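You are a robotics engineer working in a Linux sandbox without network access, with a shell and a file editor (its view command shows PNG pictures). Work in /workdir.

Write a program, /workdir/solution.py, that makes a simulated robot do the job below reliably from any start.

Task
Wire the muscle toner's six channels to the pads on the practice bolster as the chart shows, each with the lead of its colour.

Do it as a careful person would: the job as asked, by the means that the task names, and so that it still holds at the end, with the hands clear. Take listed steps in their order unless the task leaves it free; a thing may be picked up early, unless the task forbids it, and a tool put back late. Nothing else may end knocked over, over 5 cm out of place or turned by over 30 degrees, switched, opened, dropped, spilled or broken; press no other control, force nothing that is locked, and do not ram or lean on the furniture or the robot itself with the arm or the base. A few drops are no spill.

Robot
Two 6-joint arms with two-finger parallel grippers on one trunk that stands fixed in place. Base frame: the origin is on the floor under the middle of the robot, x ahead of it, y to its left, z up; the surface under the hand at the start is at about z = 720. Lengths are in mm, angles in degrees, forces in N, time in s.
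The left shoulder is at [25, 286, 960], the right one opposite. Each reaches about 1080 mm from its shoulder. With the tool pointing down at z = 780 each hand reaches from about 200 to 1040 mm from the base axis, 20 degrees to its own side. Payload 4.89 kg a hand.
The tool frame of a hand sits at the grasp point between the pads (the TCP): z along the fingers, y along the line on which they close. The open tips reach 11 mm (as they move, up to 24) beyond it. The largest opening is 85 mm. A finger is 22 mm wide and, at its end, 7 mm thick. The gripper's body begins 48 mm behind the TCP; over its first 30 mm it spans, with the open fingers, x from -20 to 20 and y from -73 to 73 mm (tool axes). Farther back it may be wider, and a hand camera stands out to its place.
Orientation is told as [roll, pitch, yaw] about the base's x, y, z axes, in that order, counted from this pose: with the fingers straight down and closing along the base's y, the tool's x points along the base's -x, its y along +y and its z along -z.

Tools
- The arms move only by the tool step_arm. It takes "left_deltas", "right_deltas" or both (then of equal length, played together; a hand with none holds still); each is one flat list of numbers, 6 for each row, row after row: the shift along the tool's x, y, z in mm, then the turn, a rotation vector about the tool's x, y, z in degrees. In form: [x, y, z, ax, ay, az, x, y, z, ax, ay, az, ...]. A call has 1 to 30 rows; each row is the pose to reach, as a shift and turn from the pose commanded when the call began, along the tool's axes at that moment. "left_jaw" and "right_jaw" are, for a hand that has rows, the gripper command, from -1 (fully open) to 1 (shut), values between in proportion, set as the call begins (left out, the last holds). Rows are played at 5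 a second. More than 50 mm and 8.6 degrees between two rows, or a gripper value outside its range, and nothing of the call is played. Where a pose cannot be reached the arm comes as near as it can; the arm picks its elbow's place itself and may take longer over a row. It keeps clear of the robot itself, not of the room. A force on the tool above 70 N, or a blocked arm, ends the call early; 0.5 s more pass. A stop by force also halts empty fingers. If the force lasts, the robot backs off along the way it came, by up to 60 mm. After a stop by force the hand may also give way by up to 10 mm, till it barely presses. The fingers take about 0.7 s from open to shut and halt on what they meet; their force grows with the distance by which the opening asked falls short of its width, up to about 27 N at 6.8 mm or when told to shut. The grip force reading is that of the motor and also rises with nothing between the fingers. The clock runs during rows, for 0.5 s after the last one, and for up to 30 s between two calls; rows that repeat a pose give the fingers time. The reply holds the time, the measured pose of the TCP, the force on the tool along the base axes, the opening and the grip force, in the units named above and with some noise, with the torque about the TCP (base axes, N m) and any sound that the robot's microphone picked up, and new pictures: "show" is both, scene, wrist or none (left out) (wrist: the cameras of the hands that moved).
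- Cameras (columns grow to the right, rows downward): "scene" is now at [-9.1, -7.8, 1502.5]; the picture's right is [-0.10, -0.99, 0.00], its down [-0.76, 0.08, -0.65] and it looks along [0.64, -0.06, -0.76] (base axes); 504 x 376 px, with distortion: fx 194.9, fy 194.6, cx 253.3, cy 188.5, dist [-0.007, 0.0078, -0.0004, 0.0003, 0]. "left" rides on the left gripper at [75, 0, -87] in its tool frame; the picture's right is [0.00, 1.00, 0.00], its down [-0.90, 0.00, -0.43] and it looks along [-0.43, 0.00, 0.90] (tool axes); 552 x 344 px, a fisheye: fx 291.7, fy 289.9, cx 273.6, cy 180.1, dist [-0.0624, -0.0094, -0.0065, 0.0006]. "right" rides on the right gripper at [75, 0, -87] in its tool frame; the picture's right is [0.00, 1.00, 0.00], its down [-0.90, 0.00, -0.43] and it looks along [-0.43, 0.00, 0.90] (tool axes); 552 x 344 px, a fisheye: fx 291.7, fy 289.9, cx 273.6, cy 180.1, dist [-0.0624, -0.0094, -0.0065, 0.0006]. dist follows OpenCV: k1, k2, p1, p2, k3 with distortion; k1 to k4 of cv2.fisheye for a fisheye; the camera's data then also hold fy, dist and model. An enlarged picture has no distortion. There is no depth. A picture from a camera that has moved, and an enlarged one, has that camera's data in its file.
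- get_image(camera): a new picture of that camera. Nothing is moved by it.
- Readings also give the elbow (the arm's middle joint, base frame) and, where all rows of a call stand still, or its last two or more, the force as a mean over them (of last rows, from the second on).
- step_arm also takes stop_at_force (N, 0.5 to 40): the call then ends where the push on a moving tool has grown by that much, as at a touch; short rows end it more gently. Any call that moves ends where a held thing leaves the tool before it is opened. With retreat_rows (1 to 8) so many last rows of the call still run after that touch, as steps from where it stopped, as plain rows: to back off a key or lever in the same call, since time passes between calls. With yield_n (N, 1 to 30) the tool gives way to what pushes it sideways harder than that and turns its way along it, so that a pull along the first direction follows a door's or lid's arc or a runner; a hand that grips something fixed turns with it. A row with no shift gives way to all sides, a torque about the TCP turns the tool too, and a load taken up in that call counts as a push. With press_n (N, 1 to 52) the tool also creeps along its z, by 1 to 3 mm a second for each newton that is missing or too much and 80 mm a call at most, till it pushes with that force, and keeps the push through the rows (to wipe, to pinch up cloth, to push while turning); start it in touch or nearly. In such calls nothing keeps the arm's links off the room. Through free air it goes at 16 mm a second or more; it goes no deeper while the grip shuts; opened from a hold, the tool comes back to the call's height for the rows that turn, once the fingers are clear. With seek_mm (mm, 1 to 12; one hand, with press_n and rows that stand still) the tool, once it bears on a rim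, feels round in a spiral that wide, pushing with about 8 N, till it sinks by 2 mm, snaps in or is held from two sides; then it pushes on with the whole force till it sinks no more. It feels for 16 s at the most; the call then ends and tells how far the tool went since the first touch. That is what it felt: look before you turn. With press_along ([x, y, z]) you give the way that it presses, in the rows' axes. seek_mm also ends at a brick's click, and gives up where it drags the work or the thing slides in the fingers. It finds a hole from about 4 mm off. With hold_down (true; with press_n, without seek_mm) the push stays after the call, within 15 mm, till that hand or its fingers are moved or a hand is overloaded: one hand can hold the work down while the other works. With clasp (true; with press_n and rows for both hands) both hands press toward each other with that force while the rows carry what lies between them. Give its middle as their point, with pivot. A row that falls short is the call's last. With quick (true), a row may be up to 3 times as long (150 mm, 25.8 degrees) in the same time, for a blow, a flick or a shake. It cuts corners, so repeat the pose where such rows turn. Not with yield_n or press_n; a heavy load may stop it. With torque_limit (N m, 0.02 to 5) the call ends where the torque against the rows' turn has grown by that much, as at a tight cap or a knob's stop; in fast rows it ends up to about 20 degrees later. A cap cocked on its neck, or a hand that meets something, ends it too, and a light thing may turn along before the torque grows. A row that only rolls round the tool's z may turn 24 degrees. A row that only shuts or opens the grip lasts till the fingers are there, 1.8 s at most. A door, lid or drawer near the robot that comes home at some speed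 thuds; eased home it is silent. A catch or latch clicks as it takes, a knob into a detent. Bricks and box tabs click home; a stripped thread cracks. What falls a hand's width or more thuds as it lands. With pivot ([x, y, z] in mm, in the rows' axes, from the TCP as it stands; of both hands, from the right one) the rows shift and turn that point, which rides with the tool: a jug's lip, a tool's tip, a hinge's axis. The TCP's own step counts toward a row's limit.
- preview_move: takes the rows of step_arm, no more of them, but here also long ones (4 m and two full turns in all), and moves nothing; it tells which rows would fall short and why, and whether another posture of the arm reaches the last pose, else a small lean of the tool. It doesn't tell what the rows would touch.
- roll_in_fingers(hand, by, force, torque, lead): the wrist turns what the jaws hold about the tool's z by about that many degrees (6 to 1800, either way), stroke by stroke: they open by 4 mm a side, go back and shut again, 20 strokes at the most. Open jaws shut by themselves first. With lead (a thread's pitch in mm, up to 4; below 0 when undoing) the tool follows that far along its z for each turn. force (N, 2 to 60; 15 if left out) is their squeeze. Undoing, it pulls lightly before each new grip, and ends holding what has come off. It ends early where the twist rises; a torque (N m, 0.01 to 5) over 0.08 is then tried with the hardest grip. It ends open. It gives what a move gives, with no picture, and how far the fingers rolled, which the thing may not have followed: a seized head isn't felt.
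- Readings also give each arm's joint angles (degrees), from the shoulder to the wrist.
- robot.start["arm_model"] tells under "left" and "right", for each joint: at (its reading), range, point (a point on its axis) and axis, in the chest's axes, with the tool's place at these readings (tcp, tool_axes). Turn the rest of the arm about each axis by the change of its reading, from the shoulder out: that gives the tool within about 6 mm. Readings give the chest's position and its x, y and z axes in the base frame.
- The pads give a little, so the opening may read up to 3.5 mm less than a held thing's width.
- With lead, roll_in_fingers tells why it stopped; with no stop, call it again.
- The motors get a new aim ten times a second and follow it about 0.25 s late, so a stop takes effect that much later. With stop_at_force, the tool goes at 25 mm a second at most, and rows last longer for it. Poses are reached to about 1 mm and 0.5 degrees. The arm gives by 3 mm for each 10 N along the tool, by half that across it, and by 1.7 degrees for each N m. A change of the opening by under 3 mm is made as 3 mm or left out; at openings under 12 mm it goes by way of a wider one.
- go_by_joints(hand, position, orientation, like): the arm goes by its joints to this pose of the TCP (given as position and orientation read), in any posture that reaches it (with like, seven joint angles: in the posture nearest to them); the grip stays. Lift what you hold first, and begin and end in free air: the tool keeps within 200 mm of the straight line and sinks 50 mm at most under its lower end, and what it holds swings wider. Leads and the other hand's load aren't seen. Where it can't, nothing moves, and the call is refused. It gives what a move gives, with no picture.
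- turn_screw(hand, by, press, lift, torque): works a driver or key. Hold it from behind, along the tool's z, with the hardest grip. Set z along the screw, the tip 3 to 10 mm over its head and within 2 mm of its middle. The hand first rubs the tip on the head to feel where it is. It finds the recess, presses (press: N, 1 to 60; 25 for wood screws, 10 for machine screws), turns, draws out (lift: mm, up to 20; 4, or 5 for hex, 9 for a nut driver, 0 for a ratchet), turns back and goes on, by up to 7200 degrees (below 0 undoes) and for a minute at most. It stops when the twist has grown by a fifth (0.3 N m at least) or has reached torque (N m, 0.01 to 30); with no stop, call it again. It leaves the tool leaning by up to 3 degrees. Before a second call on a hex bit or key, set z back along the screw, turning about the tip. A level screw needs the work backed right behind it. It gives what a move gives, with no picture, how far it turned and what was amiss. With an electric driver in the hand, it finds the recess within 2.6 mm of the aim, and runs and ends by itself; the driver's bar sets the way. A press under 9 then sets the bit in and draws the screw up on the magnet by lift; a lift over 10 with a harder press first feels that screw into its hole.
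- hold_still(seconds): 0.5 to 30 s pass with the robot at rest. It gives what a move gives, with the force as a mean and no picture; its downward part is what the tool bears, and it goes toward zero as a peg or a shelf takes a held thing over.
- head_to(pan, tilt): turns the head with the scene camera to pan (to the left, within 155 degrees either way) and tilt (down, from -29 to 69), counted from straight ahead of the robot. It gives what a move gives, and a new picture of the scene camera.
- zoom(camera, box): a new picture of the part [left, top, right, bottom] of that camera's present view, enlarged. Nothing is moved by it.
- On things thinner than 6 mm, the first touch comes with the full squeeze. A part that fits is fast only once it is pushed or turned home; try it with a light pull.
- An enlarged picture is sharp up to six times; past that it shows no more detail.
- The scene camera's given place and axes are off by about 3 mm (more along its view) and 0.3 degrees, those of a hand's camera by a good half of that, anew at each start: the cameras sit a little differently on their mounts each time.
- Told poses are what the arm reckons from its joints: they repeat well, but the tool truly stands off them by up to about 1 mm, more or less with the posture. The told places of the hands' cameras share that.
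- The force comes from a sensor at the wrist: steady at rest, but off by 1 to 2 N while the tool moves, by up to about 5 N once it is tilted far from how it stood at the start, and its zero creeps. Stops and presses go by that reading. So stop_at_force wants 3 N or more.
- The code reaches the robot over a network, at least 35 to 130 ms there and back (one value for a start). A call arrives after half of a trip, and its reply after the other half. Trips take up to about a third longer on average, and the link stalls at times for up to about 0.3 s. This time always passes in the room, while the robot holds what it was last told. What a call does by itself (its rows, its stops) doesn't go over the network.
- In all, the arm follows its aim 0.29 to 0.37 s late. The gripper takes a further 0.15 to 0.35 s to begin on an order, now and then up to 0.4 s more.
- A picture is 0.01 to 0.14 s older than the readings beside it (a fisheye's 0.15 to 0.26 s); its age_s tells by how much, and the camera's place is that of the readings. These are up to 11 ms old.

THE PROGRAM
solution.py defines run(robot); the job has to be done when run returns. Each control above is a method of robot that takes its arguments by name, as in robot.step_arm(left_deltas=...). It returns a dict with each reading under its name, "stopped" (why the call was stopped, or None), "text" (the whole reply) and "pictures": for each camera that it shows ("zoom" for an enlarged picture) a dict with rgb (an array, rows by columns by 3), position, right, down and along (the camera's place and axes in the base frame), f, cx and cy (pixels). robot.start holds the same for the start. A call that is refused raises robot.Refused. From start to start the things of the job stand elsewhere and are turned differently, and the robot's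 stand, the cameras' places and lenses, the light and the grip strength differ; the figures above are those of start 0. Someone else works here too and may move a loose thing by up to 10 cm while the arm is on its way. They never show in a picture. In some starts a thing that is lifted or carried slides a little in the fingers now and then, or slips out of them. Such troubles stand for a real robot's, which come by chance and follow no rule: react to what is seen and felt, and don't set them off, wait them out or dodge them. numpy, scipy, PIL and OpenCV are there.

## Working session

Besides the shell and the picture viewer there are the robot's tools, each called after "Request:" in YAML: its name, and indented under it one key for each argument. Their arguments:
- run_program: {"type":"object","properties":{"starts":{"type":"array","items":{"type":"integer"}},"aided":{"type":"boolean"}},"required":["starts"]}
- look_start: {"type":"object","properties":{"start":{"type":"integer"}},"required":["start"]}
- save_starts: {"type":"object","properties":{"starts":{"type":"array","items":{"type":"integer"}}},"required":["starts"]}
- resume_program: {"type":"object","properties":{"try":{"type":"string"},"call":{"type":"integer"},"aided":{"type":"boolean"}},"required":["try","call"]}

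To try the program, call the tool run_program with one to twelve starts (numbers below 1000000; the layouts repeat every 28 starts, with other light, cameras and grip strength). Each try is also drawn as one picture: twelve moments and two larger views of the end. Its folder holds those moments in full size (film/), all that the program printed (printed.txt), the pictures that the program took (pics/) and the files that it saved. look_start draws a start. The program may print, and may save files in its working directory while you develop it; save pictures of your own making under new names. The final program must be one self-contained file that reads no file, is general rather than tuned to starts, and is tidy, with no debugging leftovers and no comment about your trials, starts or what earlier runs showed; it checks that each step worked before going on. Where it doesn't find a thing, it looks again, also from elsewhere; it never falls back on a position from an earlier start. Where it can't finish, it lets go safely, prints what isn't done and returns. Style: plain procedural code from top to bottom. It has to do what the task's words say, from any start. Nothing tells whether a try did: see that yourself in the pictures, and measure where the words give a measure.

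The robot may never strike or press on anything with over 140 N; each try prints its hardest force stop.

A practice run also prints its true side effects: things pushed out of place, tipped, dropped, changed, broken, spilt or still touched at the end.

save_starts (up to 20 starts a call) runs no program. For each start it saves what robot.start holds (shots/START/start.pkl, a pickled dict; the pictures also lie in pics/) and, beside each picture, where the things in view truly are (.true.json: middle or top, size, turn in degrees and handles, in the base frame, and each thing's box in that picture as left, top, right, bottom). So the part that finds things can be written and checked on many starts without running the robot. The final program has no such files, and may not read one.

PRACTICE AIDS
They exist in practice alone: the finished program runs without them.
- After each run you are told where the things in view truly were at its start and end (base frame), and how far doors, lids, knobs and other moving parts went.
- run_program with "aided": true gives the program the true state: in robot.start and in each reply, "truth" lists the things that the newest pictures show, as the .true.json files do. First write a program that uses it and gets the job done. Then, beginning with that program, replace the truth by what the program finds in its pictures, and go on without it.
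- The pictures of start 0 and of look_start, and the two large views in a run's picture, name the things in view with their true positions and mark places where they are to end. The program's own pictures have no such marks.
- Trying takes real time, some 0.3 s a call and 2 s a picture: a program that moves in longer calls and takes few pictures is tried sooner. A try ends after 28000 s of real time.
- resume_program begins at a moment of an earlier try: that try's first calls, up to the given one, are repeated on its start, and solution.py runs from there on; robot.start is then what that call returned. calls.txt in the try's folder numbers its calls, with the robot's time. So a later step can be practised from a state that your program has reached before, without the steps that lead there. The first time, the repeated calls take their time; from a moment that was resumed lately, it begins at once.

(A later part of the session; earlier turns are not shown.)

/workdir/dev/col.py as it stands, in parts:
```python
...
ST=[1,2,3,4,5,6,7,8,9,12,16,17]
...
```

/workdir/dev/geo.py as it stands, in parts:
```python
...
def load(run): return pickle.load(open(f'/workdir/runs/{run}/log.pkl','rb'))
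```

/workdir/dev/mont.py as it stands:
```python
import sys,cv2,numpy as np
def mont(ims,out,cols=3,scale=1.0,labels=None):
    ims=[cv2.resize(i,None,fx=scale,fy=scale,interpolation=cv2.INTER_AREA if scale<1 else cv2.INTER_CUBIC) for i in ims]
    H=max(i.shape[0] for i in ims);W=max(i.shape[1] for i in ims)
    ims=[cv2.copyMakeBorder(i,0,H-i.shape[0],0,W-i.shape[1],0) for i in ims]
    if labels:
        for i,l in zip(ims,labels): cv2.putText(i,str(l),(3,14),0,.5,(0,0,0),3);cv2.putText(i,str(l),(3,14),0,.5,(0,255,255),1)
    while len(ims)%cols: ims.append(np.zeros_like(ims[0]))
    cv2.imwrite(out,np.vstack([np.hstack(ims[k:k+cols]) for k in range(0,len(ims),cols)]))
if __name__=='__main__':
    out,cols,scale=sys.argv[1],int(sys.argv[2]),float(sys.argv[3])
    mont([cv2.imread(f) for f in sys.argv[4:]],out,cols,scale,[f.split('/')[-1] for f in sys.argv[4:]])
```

View /workdir/v/b.png

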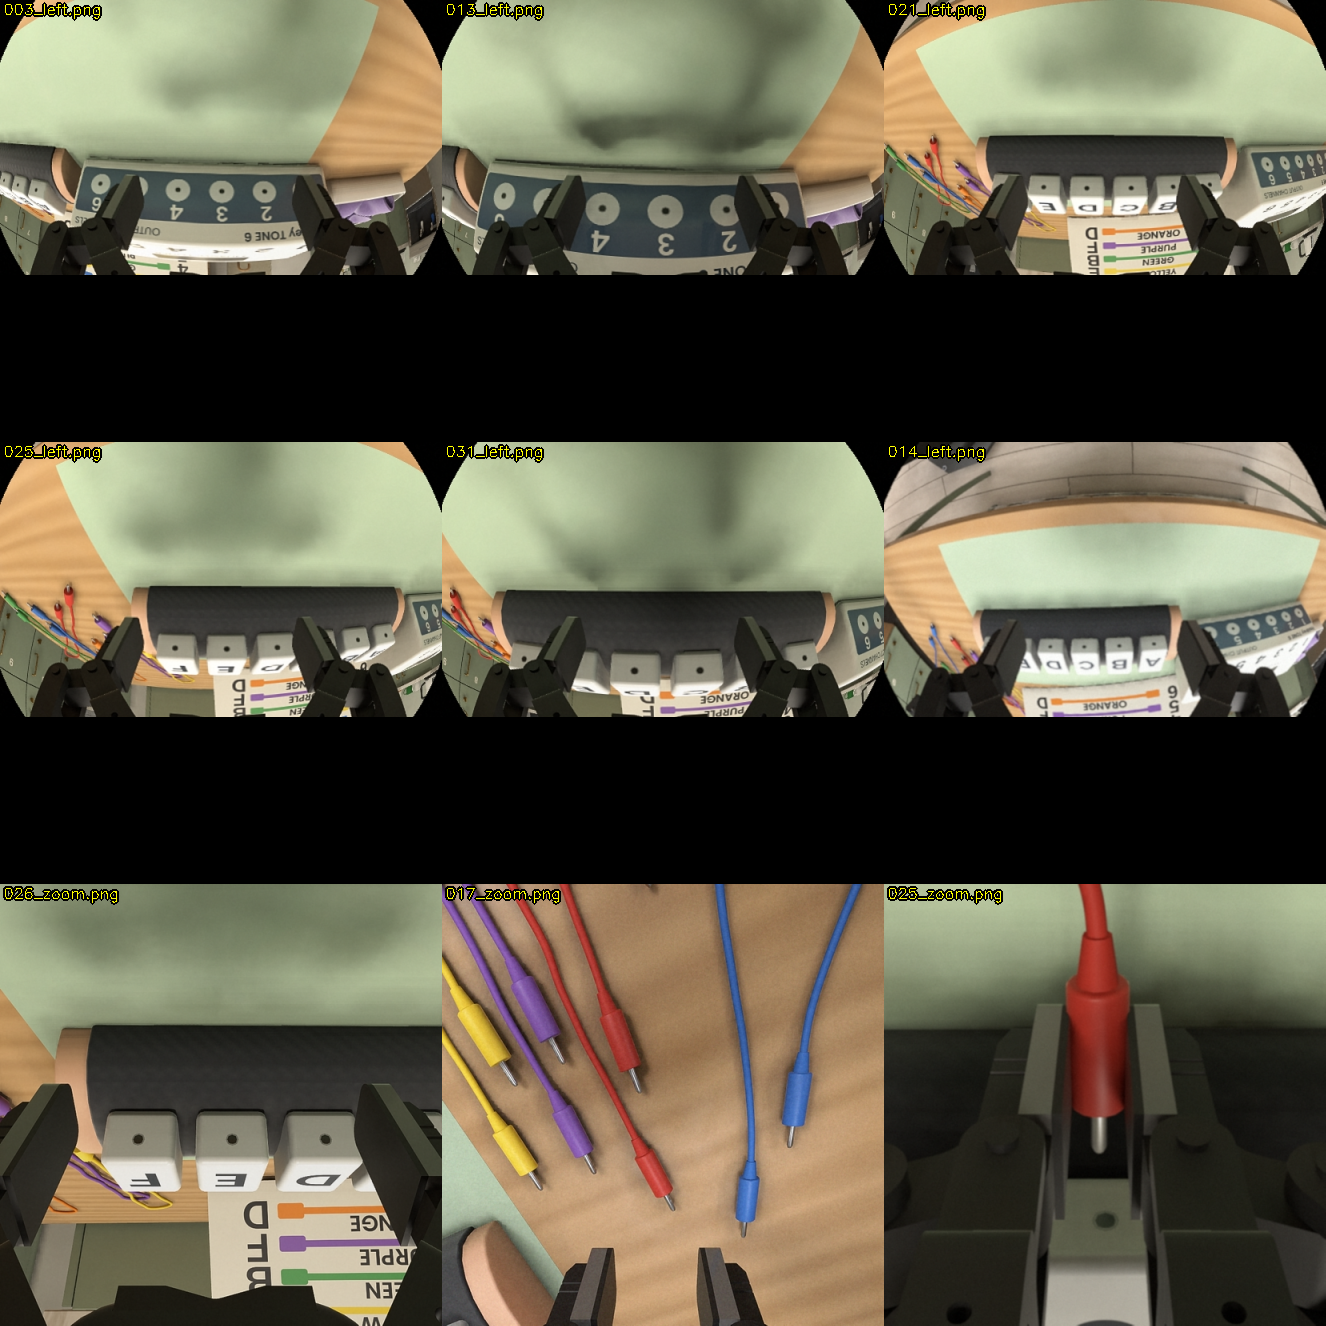

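```bash
mkdir -p /workdir/dev/src; cd /workdir; cat > dev/src/a_head.py <<'E'
"""Wire the muscle toner's six channels to the bolster's pads as the chart shows.

Lengths are in mm, angles in degrees, forces in N. A heading is an angle about the vertical from the base's x.
"""
from types import SimpleNamespace

import cv2
import numpy as np
from scipy.optimize import linear_sum_assignment
from scipy.spatial.transform import Rotation

TABLE = 720.0
UP = np.array([0.0, 0.0, 1.0])
HANDS = ("left", "right")

# A plug lies along its heading: cone, barrel, pin. Its place is the middle of the barrel.
RADIUS, BARREL, TIP = 6.0, 14.0, 26.0

LEADS = {"red": (185, 61, 47), "blue": (68, 108, 170), "yellow": (215, 177, 52),
         "green": (88, 155, 84), "purple": (140, 94, 162), "orange": (215, 120, 45)}
WOOD = (195, 152, 110)
BACKGROUNDS = [WOOD, (115, 82, 50), (175, 200, 165), (95, 112, 80), (200, 198, 192), (205, 150, 115), (50, 72, 85)]


def unit(heading):
    angle = np.radians(heading)
    return np.stack([np.cos(angle), np.sin(angle), np.zeros_like(angle)], -1)


def wrap(angle):
    return (angle + 180.0) % 360.0 - 180.0


def length(vector):
    return np.linalg.norm(vector, axis=-1)


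E
cat > dev/src/b_pic.py <<'E'
# ---------------------------------------------------------------- pictures

def camera_axes(pic):
    return np.array([pic["right"], pic["down"], pic["along"]], float)


def project(pic, points):
    """Pixels at which points of the base frame appear."""
    seen = ((points - np.asarray(pic["position"])) @ camera_axes(pic).T).astype(np.float32)
    if pic.get("model") == "fisheye":
        k = pic["dist"]
        off = np.maximum(np.hypot(seen[..., 0], seen[..., 1]), 1e-6)
        t = np.arctan2(off, seen[..., 2])
        q = t * t
        flat = seen[..., :2] * (t * (1 + q * (k[0] + q * (k[1] + q * (k[2] + q * k[3])))) / off)[..., None]
    else:
        flat = seen[..., :2] / np.maximum(seen[..., 2:], 1.0)
    return flat * np.float32([pic["f"], pic.get("fy", pic["f"])]) + np.float32([pic["cx"], pic["cy"]])


def on_plane(pic, pixels, point, normal):
    """Where the rays through pixels of an enlarged picture meet a plane."""
    flat = (np.asarray(pixels, float) - [pic["cx"], pic["cy"]]) / pic["f"]
    rays = flat @ camera_axes(pic)[:2] + pic["along"]
    return pic["position"] + rays * ((point - np.asarray(pic["position"])) @ normal / (rays @ normal))[..., None]


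def sample(pic, image, points, outside=0.0):
    """Values of an image of the picture's size at a table (rows by columns) of points."""
    return cv2.remap(image, project(pic, points), None, cv2.INTER_LINEAR, borderValue=outside)


def grid(middle, across, down, width, height, step):
    """A table of points on a plane, to be sampled as an undistorted view of it."""
    a = np.arange(-width / 2, width / 2 + step / 2, step)
    b = np.arange(-height / 2, height / 2 + step / 2, step)
    return middle + a[None, :, None] * np.asarray(across) + b[:, None, None] * np.asarray(down)


def brightness(pic):
    return np.log(pic["rgb"].astype(np.float32).mean(2) + 10)


def chroma(rgb):
    logs = np.log(np.asarray(rgb, np.float32) + 8)
    return logs - logs.mean(-1, keepdims=True)


def colour_masks(pic):
    """For each lead's colour, the pixels that have it; the table's wood gives the white balance."""
    rgb = cv2.GaussianBlur(pic["rgb"], (0, 0), 0.7)
    tint = chroma(rgb)
    wood = (length(tint - chroma(WOOD)) < 0.14) & (rgb.max(2) > 130)
    if wood.mean() > 0.05:
        tint -= np.median(tint[wood], 0) - chroma(WOOD)
    nearest = length(tint[:, :, None] - chroma(list(LEADS.values()) + BACKGROUNDS)).argmin(2)
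    return {name: ((nearest == i) & (rgb.max(2) > 0.3 * max(LEADS[name]))).astype(np.float32)
            for i, name in enumerate(LEADS)}


E
cat > dev/t_col.py <<'E'
import sys; sys.path.insert(0,'dev')
from geo import load
from mont import mont
exec(open('dev/src/a_head.py').read()+open('dev/src/b_pic.py').read())
def paint(p):
    m=colour_masks(p); o=(p['rgb'].mean(2,keepdims=True)*[.3,.3,.3]).astype(np.uint8)
    for n,c in zip(LEADS,[(255,0,0),(40,90,255),(255,255,0),(0,255,0),(255,0,255),(255,140,0)]): o[m[n]>0]=c
    return o[...,::-1].copy()
if __name__=='__main__':
    ims=[]
    for s in (3,7,9,16):
        L=load(f'011_start{s}')
        ims+=[paint(L[k][1]) for k in (3,8,12)]
    ims=[i[:420] for i in ims]
    mont(ims,'v/a.png',3,.9)
E
python dev/t_col.py
```

```text
(no output)
```

View /workdir/v/a.png

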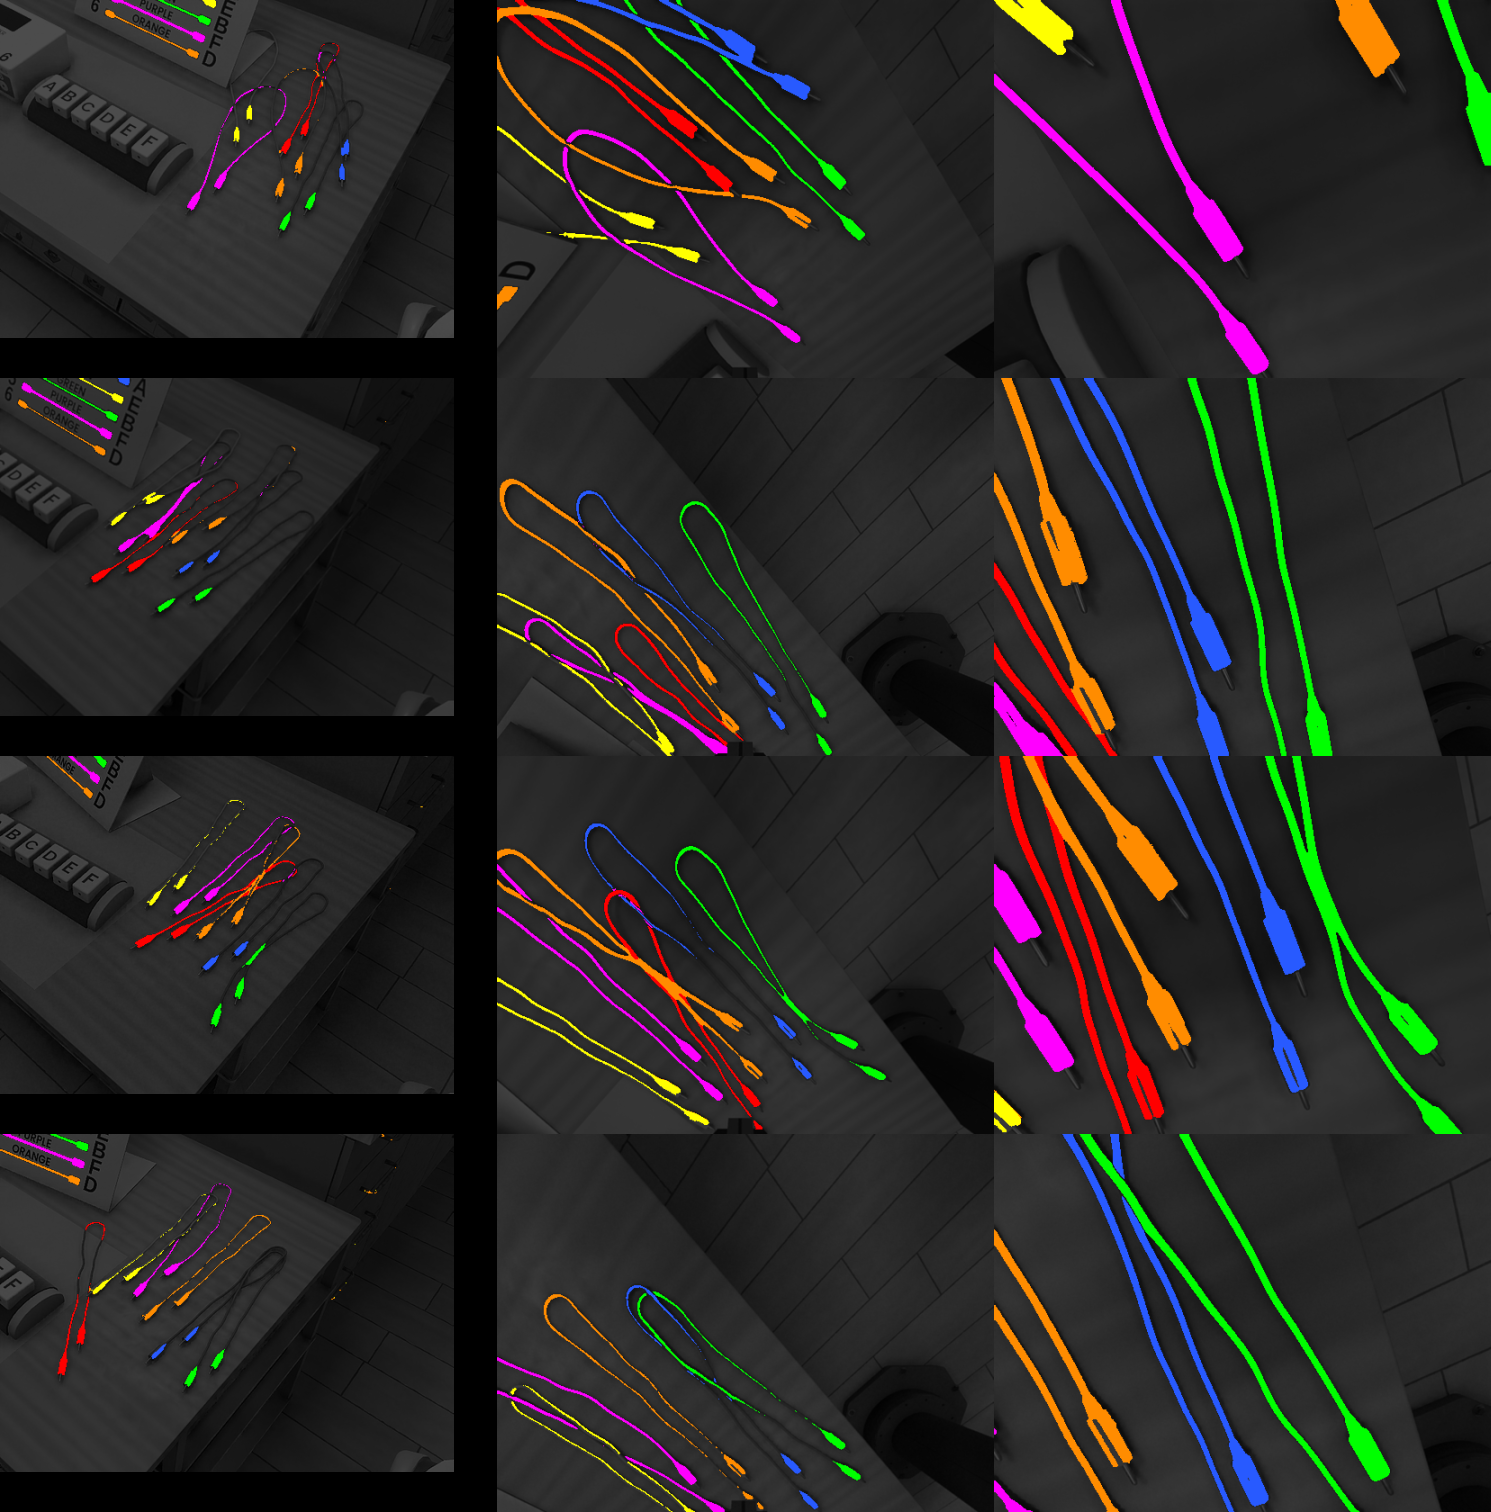

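```bash
cd /workdir; python - <<'E'
import re
s=open('dev/src/b_pic.py').read()
s=s.replace('''    nearest = length(tint[:, :, None] - chroma(list(LEADS.values()) + BACKGROUNDS)).argmin(2)
''','''    unlike = length(tint[:, :, None] - chroma(list(LEADS.values()) + BACKGROUNDS))
    unlike[:, :, :len(LEADS)] *= 0.7
    nearest = unlike.argmin(2)
''')
open('dev/src/b_pic.py','w').write(s)
E
cat > dev/src/c_find.py <<'E'
# ---------------------------------------------------------------- finding the toner and the bolster
# A device's frame has its origin on the table under the middle of its row of holes. Its coordinates are
# (inward, along the row from the first hole to the last, up); a pose is (x, y, heading of inward).

def edge(start, end, dark_side, count):
    """Points on a straight edge of a device, each with the direction toward its darker side."""
    return [np.r_[point, dark_side] for point in np.linspace(start, end, count)]


def ring(middle, radius, outward):
    """Points on a circle of a device's front; outward is 1 where the outside is darker, else -1."""
    spokes = [np.array([0, np.cos(t), np.sin(t)]) for t in np.radians(np.arange(0, 360, 45))]
    return [np.r_[middle + radius * spoke, outward * spoke] for spoke in spokes]


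def toner_model():
    holes = np.array([[0, 43 * (i - 2.5), 35] for i in range(6)])
    edges = [e for hole in holes for e in ring(hole, 12, 1)]
    edges += edge((0, -125, 68), (0, 125, 68), (0, 0, -1), 12)
    edges += edge((78, -52, 92), (78, 52, 92), (1, 0, 0), 6) + edge((128, -52, 92), (128, 52, 92), (-1, 0, 0), 6)
    edges += edge((142, -125, 92), (142, 125, 92), (1, 0, 0), 6)
    for side in (-1, 1):
        edges += edge((86, 61 * side, 92), (120, 61 * side, 92), (0, -side, 0), 4)
        edges += edge((15, 138 * side, 92), (130, 138 * side, 92), (0, side, 0), 4)
    return SimpleNamespace(name="toner", holes=holes, edges=np.array(edges), pose=None)


def bolster_model():
    holes = np.array([[0, 46 * (i - 2.5), 55] for i in range(6)])
    edges = edge((-20, -130, 0), (-20, 130, 0), (0.5, 0, 0.9), 12)
    for _, u, _ in holes:
        edges += edge((0, u - 11, 41), (0, u + 11, 41), (-0.5, 0, -0.9), 3)
        edges += edge((54, u - 10, 68), (54, u + 10, 68), (1, 0, 0), 2)
        for side in (-1, 1):
            edges += edge((0, u + 18 * side, 46), (0, u + 18 * side, 62), (0, side, 0), 2)
            edges += edge((12, u + 18 * side, 68), (42, u + 18 * side, 68), (0, side, 0), 2)
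    for side in (-1, 1):
        edges += edge((-18, 140 * side, 12), (-6, 140 * side, 36), (0, -side, 0), 4)
    return SimpleNamespace(name="bolster", holes=holes, edges=np.array(edges), pose=None)


def to_base(pose, points):
    """Base coordinates of a device's points, for one pose or a column of them."""
    pose, points = np.asarray(pose, float), np.asarray(points, float)
    origin = pose * [1, 1, 0] + TABLE * UP
    return (origin + points[..., :1] * unit(pose[..., 2]) + points[..., 1:2] * unit(pose[..., 2] - 90)
            + points[..., 2:] * UP)


def edge_scores(pic, image, device, poses, gap):
    """How much of the device's light and dark edges the picture shows, for each of the poses."""
    pixel = length(to_base(poses.mean(0), np.zeros(3)) - pic["position"]) / pic["f"]
    known = np.isfinite(image).astype(np.float32)
    blur = max(0.6, 0.6 * gap / pixel)
    smooth = cv2.GaussianBlur(np.nan_to_num(image), (0, 0), blur) / (cv2.GaussianBlur(known, (0, 0), blur) + 1e-6)
    smooth[known == 0] = np.nan
    points, shift = device.edges[:, :3], device.edges[:, 3:] * gap
    scores = []
    for some in np.array_split(poses[:, None], len(poses) // 2000 + 1):
        light, dark = (sample(pic, smooth, to_base(some, points + s * shift), np.nan) for s in (-1, 1))
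        scores.append(np.nan_to_num(np.tanh(2 * (light - dark))).mean(1))
    return np.concatenate(scores)


def poses_around(pose, spans, steps):
    ticks = [np.arange(-(span // step), span // step + 1) * step for span, step in zip(spans, steps)]
    return np.stack(np.meshgrid(*ticks), -1).reshape(-1, 3) + pose


def fit_device(pic, image, device, guess, spans, step):
    """The best pose of a device within spans (x, y, heading) of a guess, and its score."""
    poses = poses_around(guess, spans, (step, step, 0.6 * step))
    order = np.argsort(-edge_scores(pic, image, device, poses, 0.8 * step))
    seeds = []
    for pose in poses[order[:300]]:
        if len(seeds) < 6 and all(length(pose - seed) > 3 * step for seed in seeds):
            seeds.append(pose)
    fits = []
    for pose in seeds:
        for fine in (step / 2, step / 4, step / 8, step / 16):
            poses = poses_around(pose, (3 * fine, 3 * fine, 1.5 * fine), (fine, fine, fine / 2))
            scores = edge_scores(pic, image, device, poses, max(1.5, 1.2 * fine))
            pose = poses[scores.argmax()]
        fits.append((scores.max(), pose))
    score, pose = max(fits, key=lambda fit: fit[0])
    return pose, score


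# ---------------------------------------------------------------- finding plugs

def plug_pattern(heading, view, step):
    """A plug's outline as seen along view, drawn on the level plane of its axis: + inside, - round it."""
    half = int(40 / step)
    around = np.radians(np.arange(0, 360, 20))[:, None]
    circle = np.cos(around) * unit(heading + 90) + np.sin(around) * UP

    def draw(*parts):
        mask = np.zeros((2 * half + 1, 2 * half + 1), np.uint8)
        for part in parts:
            points = np.vstack([at * unit(heading) + radius * circle for at, radius in part])
            flat = (points[:, :2] - points[:, 2:] * view[:2] / view[2]) / step + half
            cv2.fillConvexPoly(mask, cv2.convexHull(np.round(flat * 16).astype(np.int32)), 1, shift=4)
        return mask.astype(np.float32)

    r = RADIUS - step / 2
    body = draw([(BARREL - step / 2, r), (-BARREL, r)], [(-BARREL, r - 1.5), (-TIP, r - 3.3)])
    rim = draw([(BARREL + 4, r + 3), (-TIP, r + 3)]) * (1 - np.maximum(body, draw([(0, 3), (-TIP - 6, 3)])))
    return body / body.sum() - rim / rim.sum()


def find_plugs(pic, mask, middle, size, step, height=TABLE + RADIUS):
    """Plugs of the mask's colour that lie within a square of the table, best first."""
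    points = grid(np.r_[middle[:2], height], (1, 0, 0), (0, 1, 0), size + 80, size + 80, step)
    top = sample(pic, mask, points)
    half = int(40 / step)
    thick = cv2.blur(top, (int(9 / step), int(9 / step)))[half:-half, half:-half] > 0.55
    plugs = []
    for x, y, w, h, _ in cv2.connectedComponentsWithStats(cv2.dilate(thick.astype(np.uint8), None, iterations=2))[2][1:]:
        crop = top[y:y + h + 2 * half, x:x + w + 2 * half]
        view = points[y + half + h // 2, x + half + w // 2] - pic["position"]
        headings = np.arange(0.0, 360.0, 4.0)
        scores = np.array([cv2.matchTemplate(crop, plug_pattern(a, view, step), cv2.TM_CCORR) for a in headings])
        while scores.max() > 0.4:
            a, row, column = np.unravel_index(scores.argmax(), scores.shape)
            place = points[y + half + row, x + half + column]
            plugs.append(SimpleNamespace(place=place, heading=wrap(headings[a]), score=scores.max()))
            away = points[y + half:y + half + h, x + half:x + half + w] - place
            scores[:, (abs(away @ unit(headings[a])) < 30) & (abs(away @ unit(headings[a] + 90)) < 9)] = 0
    return sorted(plugs, key=lambda plug: -plug.score)


E
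cat > dev/t_dev.py <<'E'
import sys,time; sys.path.insert(0,'dev')
from geo import load
from mont import mont
from col import truth,ST
exec(''.join(open('dev/src/'+f).read() for f in('a_head.py','b_pic.py','c_find.py')))
def overlay(p,dev,pose,im=None,k=2):
    im=cv2.resize(p['rgb'][...,::-1],None,fx=k,fy=k,interpolation=cv2.INTER_CUBIC) if im is None else im
    for uv in project(p,to_base(pose,dev.edges[:,:3])): cv2.circle(im,tuple(np.round((uv+.5)*k-.5).astype(int)),1,(0,0,255),-1)
    for uv in project(p,to_base(pose,dev.holes)): cv2.circle(im,tuple(np.round((uv+.5)*k-.5).astype(int)),1,(0,255,255),-1)
    return im
if __name__=='__main__':
    T,B=toner_model(),bolster_model(); ims=[]; out={}
    for s in ST:
        L=load(f'011_start{s}'); p=L[2][1]; im=None; out[s]=[]
        for d in (T,B):
            t=time.time(); pose,sc=fit_device(p,brightness(p),d,np.array([800,200,0.]),(400,400,90),10); 
            q=L[5 if d is T else 9][1]; p2,s2=fit_device(q,brightness(q),d,pose,(100,100,15),5)
            print(s,d.name,pose.round(1),round(sc,2),'hand',(p2-pose).round(1),round(s2,2),round(time.time()-t,1)); im=overlay(p,d,pose,im); out[s].append(pose)
            if s==1: ims.append(overlay(q,d,p2))
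        if s in(1,9): ims.append(im)
    mont(ims,'v/a.png',2,.8)
    import pickle; pickle.dump(out,open('dev/devs.pkl','wb'))
E
python dev/t_dev.py
```

```text
Traceback (most recent call last):
  File "/workdir/dev/t_dev.py", line 17, in <module>
    q=L[5 if d is T else 9][1]; p2,s2=fit_device(q,brightness(q),d,pose,(100,100,15),5)
                                      ~~~~~~~~~~^^^^^^^^^^^^^^^^^^^^^^^^^^^^^^^^^^^^^^^
  File "<string>", line 172, in fit_device
  File "<string>", line 159, in edge_scores
  File "<string>", line 159, in <genexpr>
  File "<string>", line 67, in sample
cv2.error: OpenCV(4.12.0) /io/opencv/modules/imgproc/src/imgwarp.cpp:1821: error: (-215:Assertion failed) ((map1.type() == CV_32FC2 || map1.type() == CV_16SC2) && map2.empty()) || (map1.type() == CV_32FC1 && map2.type() == CV_32FC1) in function 'remap'
```

View /workdir/v/a.png

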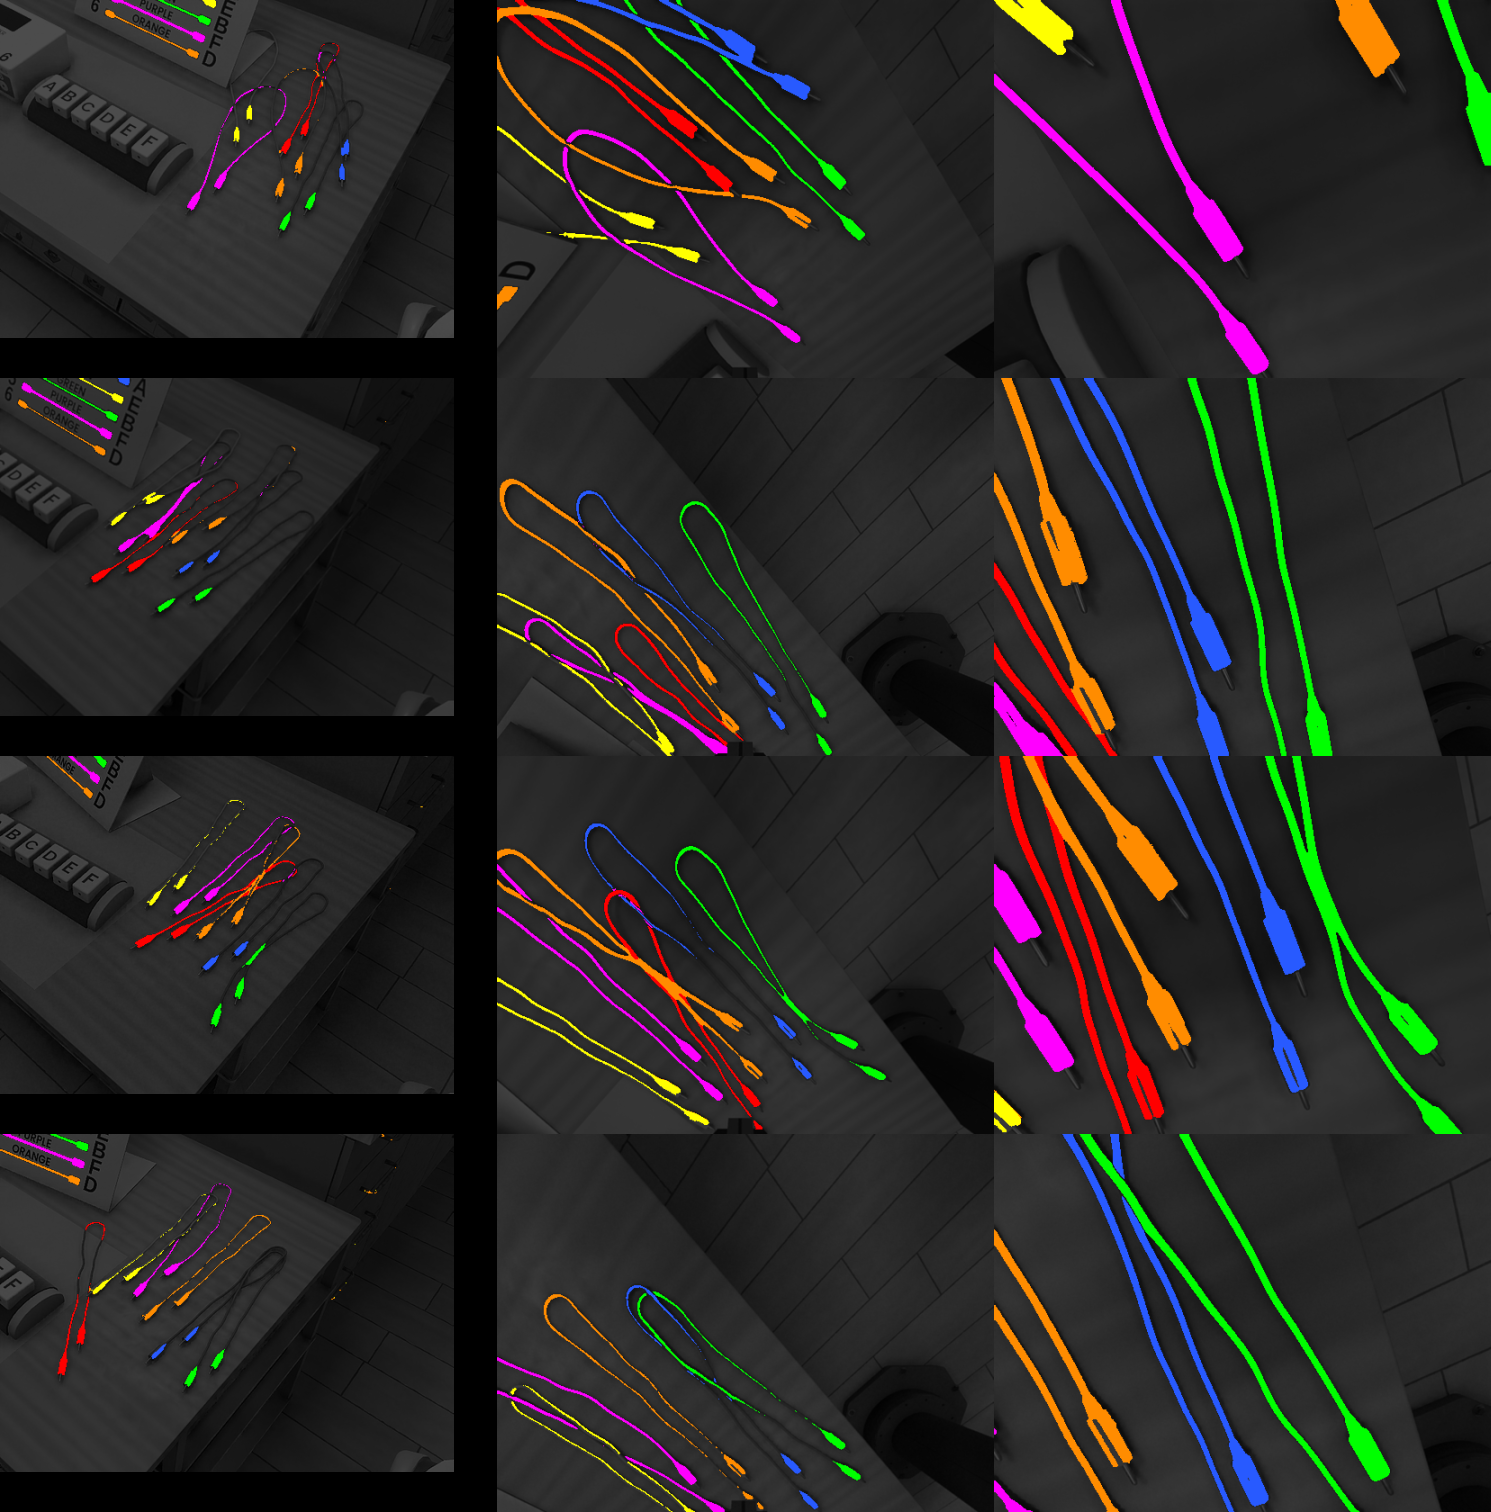

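```bash
cd /workdir; sed -i 's/        k = pic\["dist"\]/        k = np.float32(pic["dist"])/' dev/src/b_pic.py; python dev/t_dev.py
```

```text
1 toner [930.6 314.4 -41.1] 0.48 hand [ -8.8 -10.6  -1.9] 0.3 3.2
1 bolster [700.6  93.1 -44.8] 0.66 hand [-8.1 -3.8 -0.4] 0.47 3.0
2 toner [962.5 412.5 -46.9] 0.38 hand [-4.4 11.6  0. ] 0.48 2.9
2 bolster [750.  163.1 -46.1] 0.63 hand [-5.3 10.6  0.8] 0.52 3.2
3 toner [946.2 239.4 -46.4] 0.47 hand [-103.1  -95.    -5. ] 0.15 3.2
3 bolster [710.   10.  -46.4] 0.67 hand [30.9 27.2 -0.3] 0.43 3.5
4 toner [979.4 348.8 -44.9] 0.48 hand [ -5.3 -10.   -0.5] 0.26 3.7
4 bolster [753.1 116.2 -45.8] 0.69 hand [-1.9 -6.6 -0.1] 0.47 3.0
5 toner [946.2 371.9 -51.2] 0.32 hand [-1.6  2.8 -0.2] 0.35 3.3
5 bolster [703.8 145.  -44.9] 0.65 hand [ 0.   3.8 -0.5] 0.51 3.4
6 toner [970.6 354.4 -48.6] 0.4 hand [-13.1  -1.2   0.2] 0.27 3.3
6 bolster [696.2 158.1 -47.1] 0.63 hand [-8.8  2.2 -0.5] 0.5 3.2
7 toner [980.  408.8 -47.1] 0.35 hand [-13.1   4.1   0. ] 0.42 2.8
7 bolster [751.2 178.1 -44.8] 0.62 hand [-11.2   4.1   0. ] 0.56 3.1
8 toner [944.4 304.4 -44.2] 0.51 hand [-7.8  3.8 -0.2] 0.27 3.0
8 bolster [704.4  86.2 -45.5] 0.7 hand [-4.7  5.6 -0.3] 0.51 3.1
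9 toner [973.1 338.8 -46.4] 0.48 hand [4.1 0.6 0.5] 0.21 3.2
9 bolster [728.8 116.9 -40.4] 0.75 hand [ 3.8  1.2 -0.2] 0.51 3.1
12 toner [969.4 350.  -45.5] 0.39 hand [-7.5 -4.7 -0.6] 0.21 3.4
12 bolster [744.4 106.2 -44.8] 0.63 hand [-5.  -0.9 -0.6] 0.53 3.3
16 toner [966.9 421.2 -43.9] 0.45 hand [-7.8 -8.4 -0.3] 0.29 3.0
16 bolster [694.4 238.8 -46.1] 0.64 hand [-6.6 -5.3 -0.1] 0.62 3.4
17 toner [957.5 273.1 -46.1] 0.42 hand [-60.6 -54.7  10.8] 0.13 3.3
17 bolster [694.4  80.6 -46.1] 0.63 hand [3.4 3.8 0.1] 0.49 3.2
```

View /workdir/v/a.png

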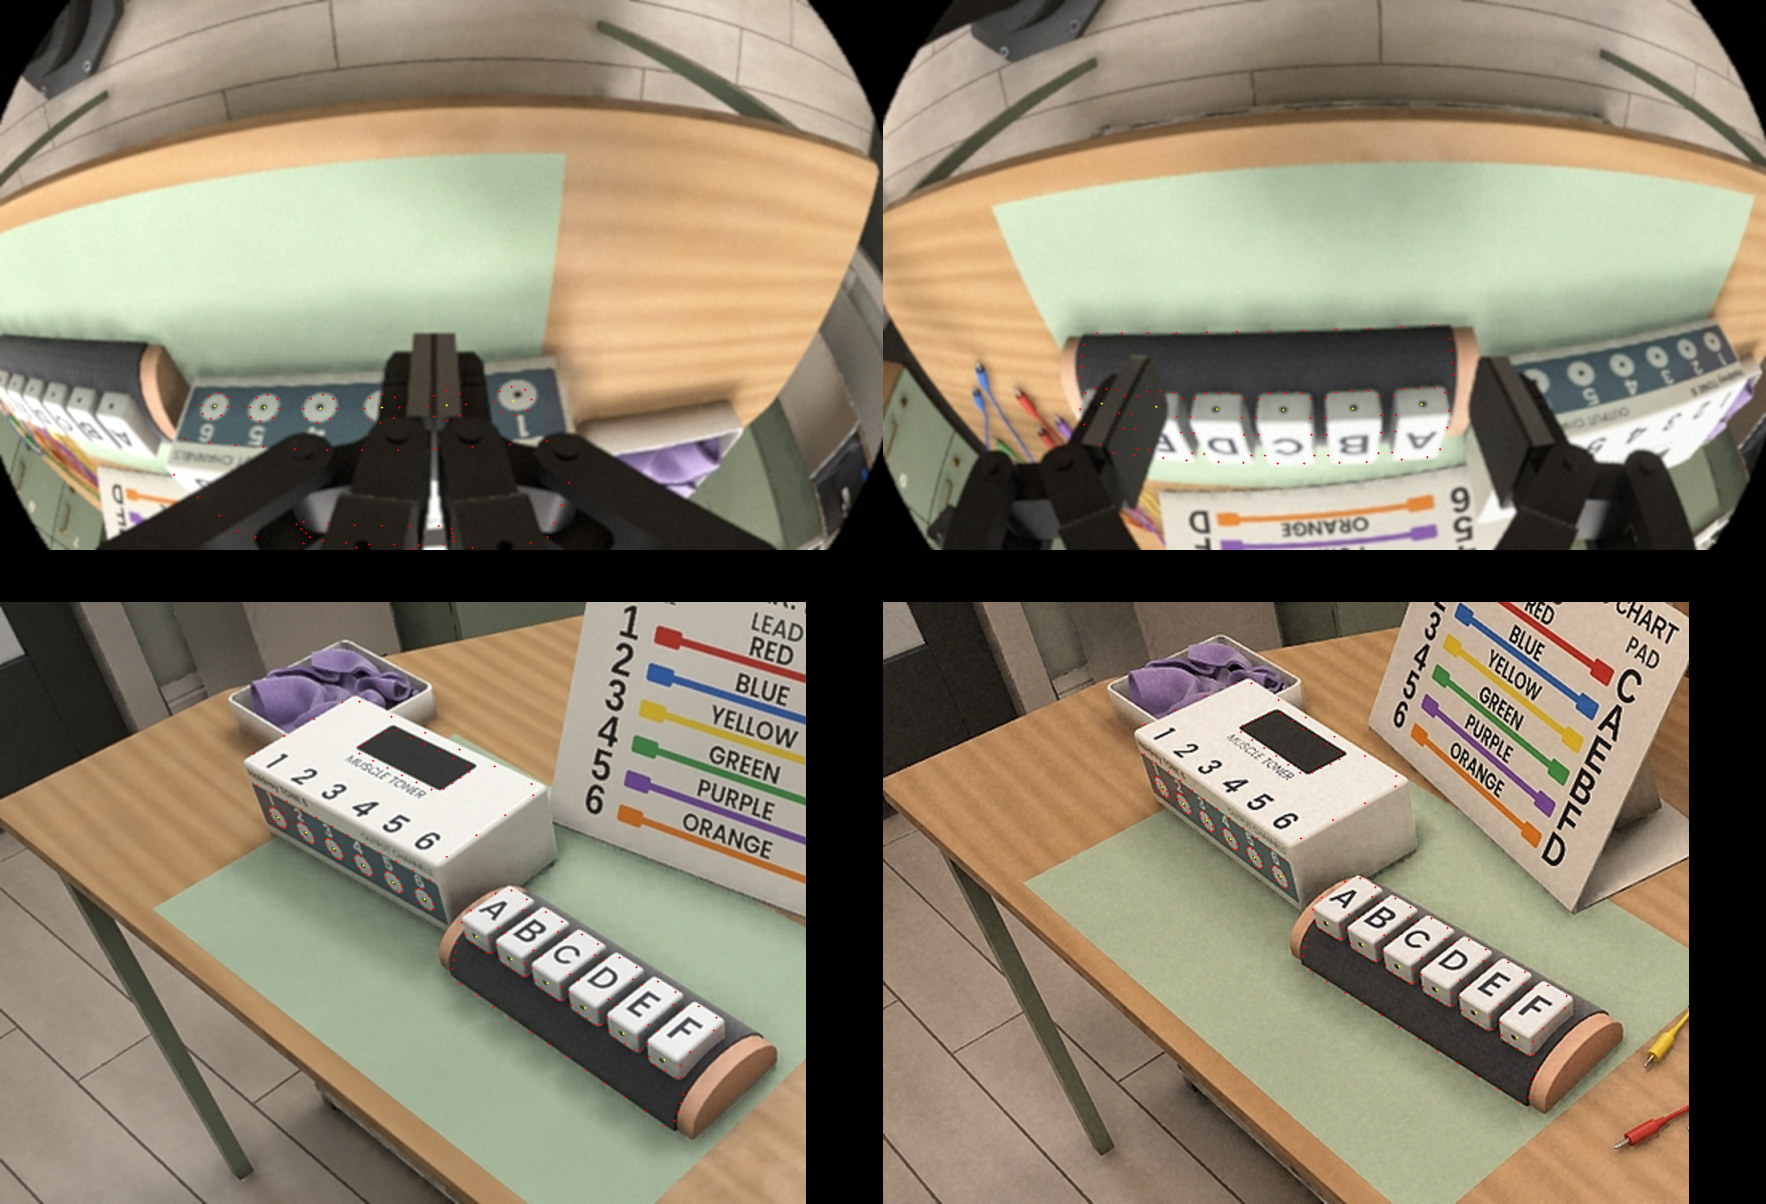

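```bash
cd /workdir; cat > dev/t_cal.py <<'E'
exec(open('dev/t_dev.py').read().split("if __name__")[0])
import pickle
from scipy.optimize import minimize
D=pickle.load(open('dev/devs.pkl','rb'))
T,B=toner_model(),bolster_model()
L4=load('004_start0')
# joint optimisation of model parameters over many pictures
def tm(v):
    r,ph,d0,d1,dw,dep,w,top=v
    holes=T.holes
    edges = [e for hole in holes for e in ring(hole, r, 1)]
    edges += edge((0, -125, ph), (0, 125, ph), (0, 0, -1), 12)
    edges += edge((d0, -52, top), (d0, 52, top), (1, 0, 0), 6) + edge((d1, -52, top), (d1, 52, top), (-1, 0, 0), 6)
    edges += edge((dep, -125, top), (dep, 125, top), (1, 0, 0), 6)
    for side in (-1, 1):
        edges += edge((86, dw * side, top), (120, dw * side, top), (0, -side, 0), 4)
        edges += edge((15, w * side, top), (130, w * side, top), (0, side, 0), 4)
    return np.array(edges)
def bm(v):
    fe,fb,dep,w,top,cap=v
    edges = edge((fe, -130, 0), (fe, 130, 0), (0.5, 0, 0.9), 12)
    for _, u, _ in B.holes:
        edges += edge((0, u - 11, fb), (0, u + 11, fb), (-0.5, 0, -0.9), 3)
        edges += edge((dep, u - 10, top), (dep, u + 10, top), (1, 0, 0), 2)
        for side in (-1, 1):
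            edges += edge((0, u + w * side, 46), (0, u + w * side, 62), (0, side, 0), 2)
            edges += edge((12, u + w * side, top), (42, u + w * side, top), (0, side, 0), 2)
    for side in (-1, 1):
        edges += edge((fe+2, cap * side, 12), (fe+14, cap * side, 36), (0, -side, 0), 4)
    return np.array(edges)
for dev,fn,v,i in((T,tm,[12,68,78,128,61,142,138,92.],0),(B,bm,[-20,41,54,18,68,140.],1)):
    obs=[[load(f'011_start{s}')[2][1],D[s][i].copy()] for s in ST]
    if i: obs+=[[load(f'011_start{s}')[9][1],None,D[s][i]] for s in ST if s!=3]+[[L4[k][1],None,np.array([708.4,145,-48.6])] for k in (10,12,14,16)]
    else: obs+=[[L4[k][1],None,np.array([948.7,363.4,-47.8])] for k in (0,2,4,6)]
    for o in obs:
        if o[1] is None: o[1]=fit_device(o[0],brightness(o[0]),dev,o[2],(15,15,3),3)[0]
    ims=[cv2.GaussianBlur(brightness(o[0]),(0,0),.8) for o in obs]
    def sc(E,p,im,pose):
        a,b=(sample(p,im,to_base(pose[None,None],E[:,:3]+s*1.5*E[:,3:]),np.nan) for s in(-1,1)); return np.nan_to_num(np.tanh(2*(a-b))).mean()
    v=np.array(v)
    for it in range(4):
        for j in range(len(v)):
            c=[]
            for dv in np.arange(-10,10.1,.5):
                w=v.copy();w[j]+=dv;E=fn(w); c.append((sum(sc(E,o[0],im,o[1]) for o,im in zip(obs,ims)),dv))
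            v[j]+=max(c)[1]
        dev.edges=fn(v)
        for o in obs: o[1]=fit_device(o[0],brightness(o[0]),dev,o[1],(3,3,1),3)[0]
        print(dev.name,v,max(c)[0]/len(obs))
    print([np.round(o[1],1).tolist() for o in obs[-4:]])
E
python dev/t_cal.py
```

```text
toner [ 12.   67.5  82.  132.5  61.  148.  138.5  92. ] 0.48946914
toner [ 12.   68.   82.  132.5  61.  148.  138.5  92. ] 0.493945
toner [ 12.   68.   82.  132.5  61.5 148.  138.5  92. ] 0.49417654
toner [ 12.   68.   82.  132.5  61.5 148.  138.5  92. ] 0.49427268
[[948.0, 362.6, -48.0], [946.4, 364.3, -48.8], [948.1, 363.0, -48.2], [949.1, 362.8, -48.2]]
bolster [-19.5  40.5  56.5  18.   67.5 143. ] 0.60467446
bolster [-19.5  40.5  57.   18.   67.  143. ] 0.6203922
bolster [-19.5  40.5  57.5  18.   66.5 143.5] 0.62318766
bolster [-19.5  40.5  58.   18.   66.  143.5] 0.62576574
[[708.4, 143.9, -48.1], [709.2, 143.5, -48.4], [709.7, 143.1, -48.6], [709.5, 143.3, -48.4]]
```

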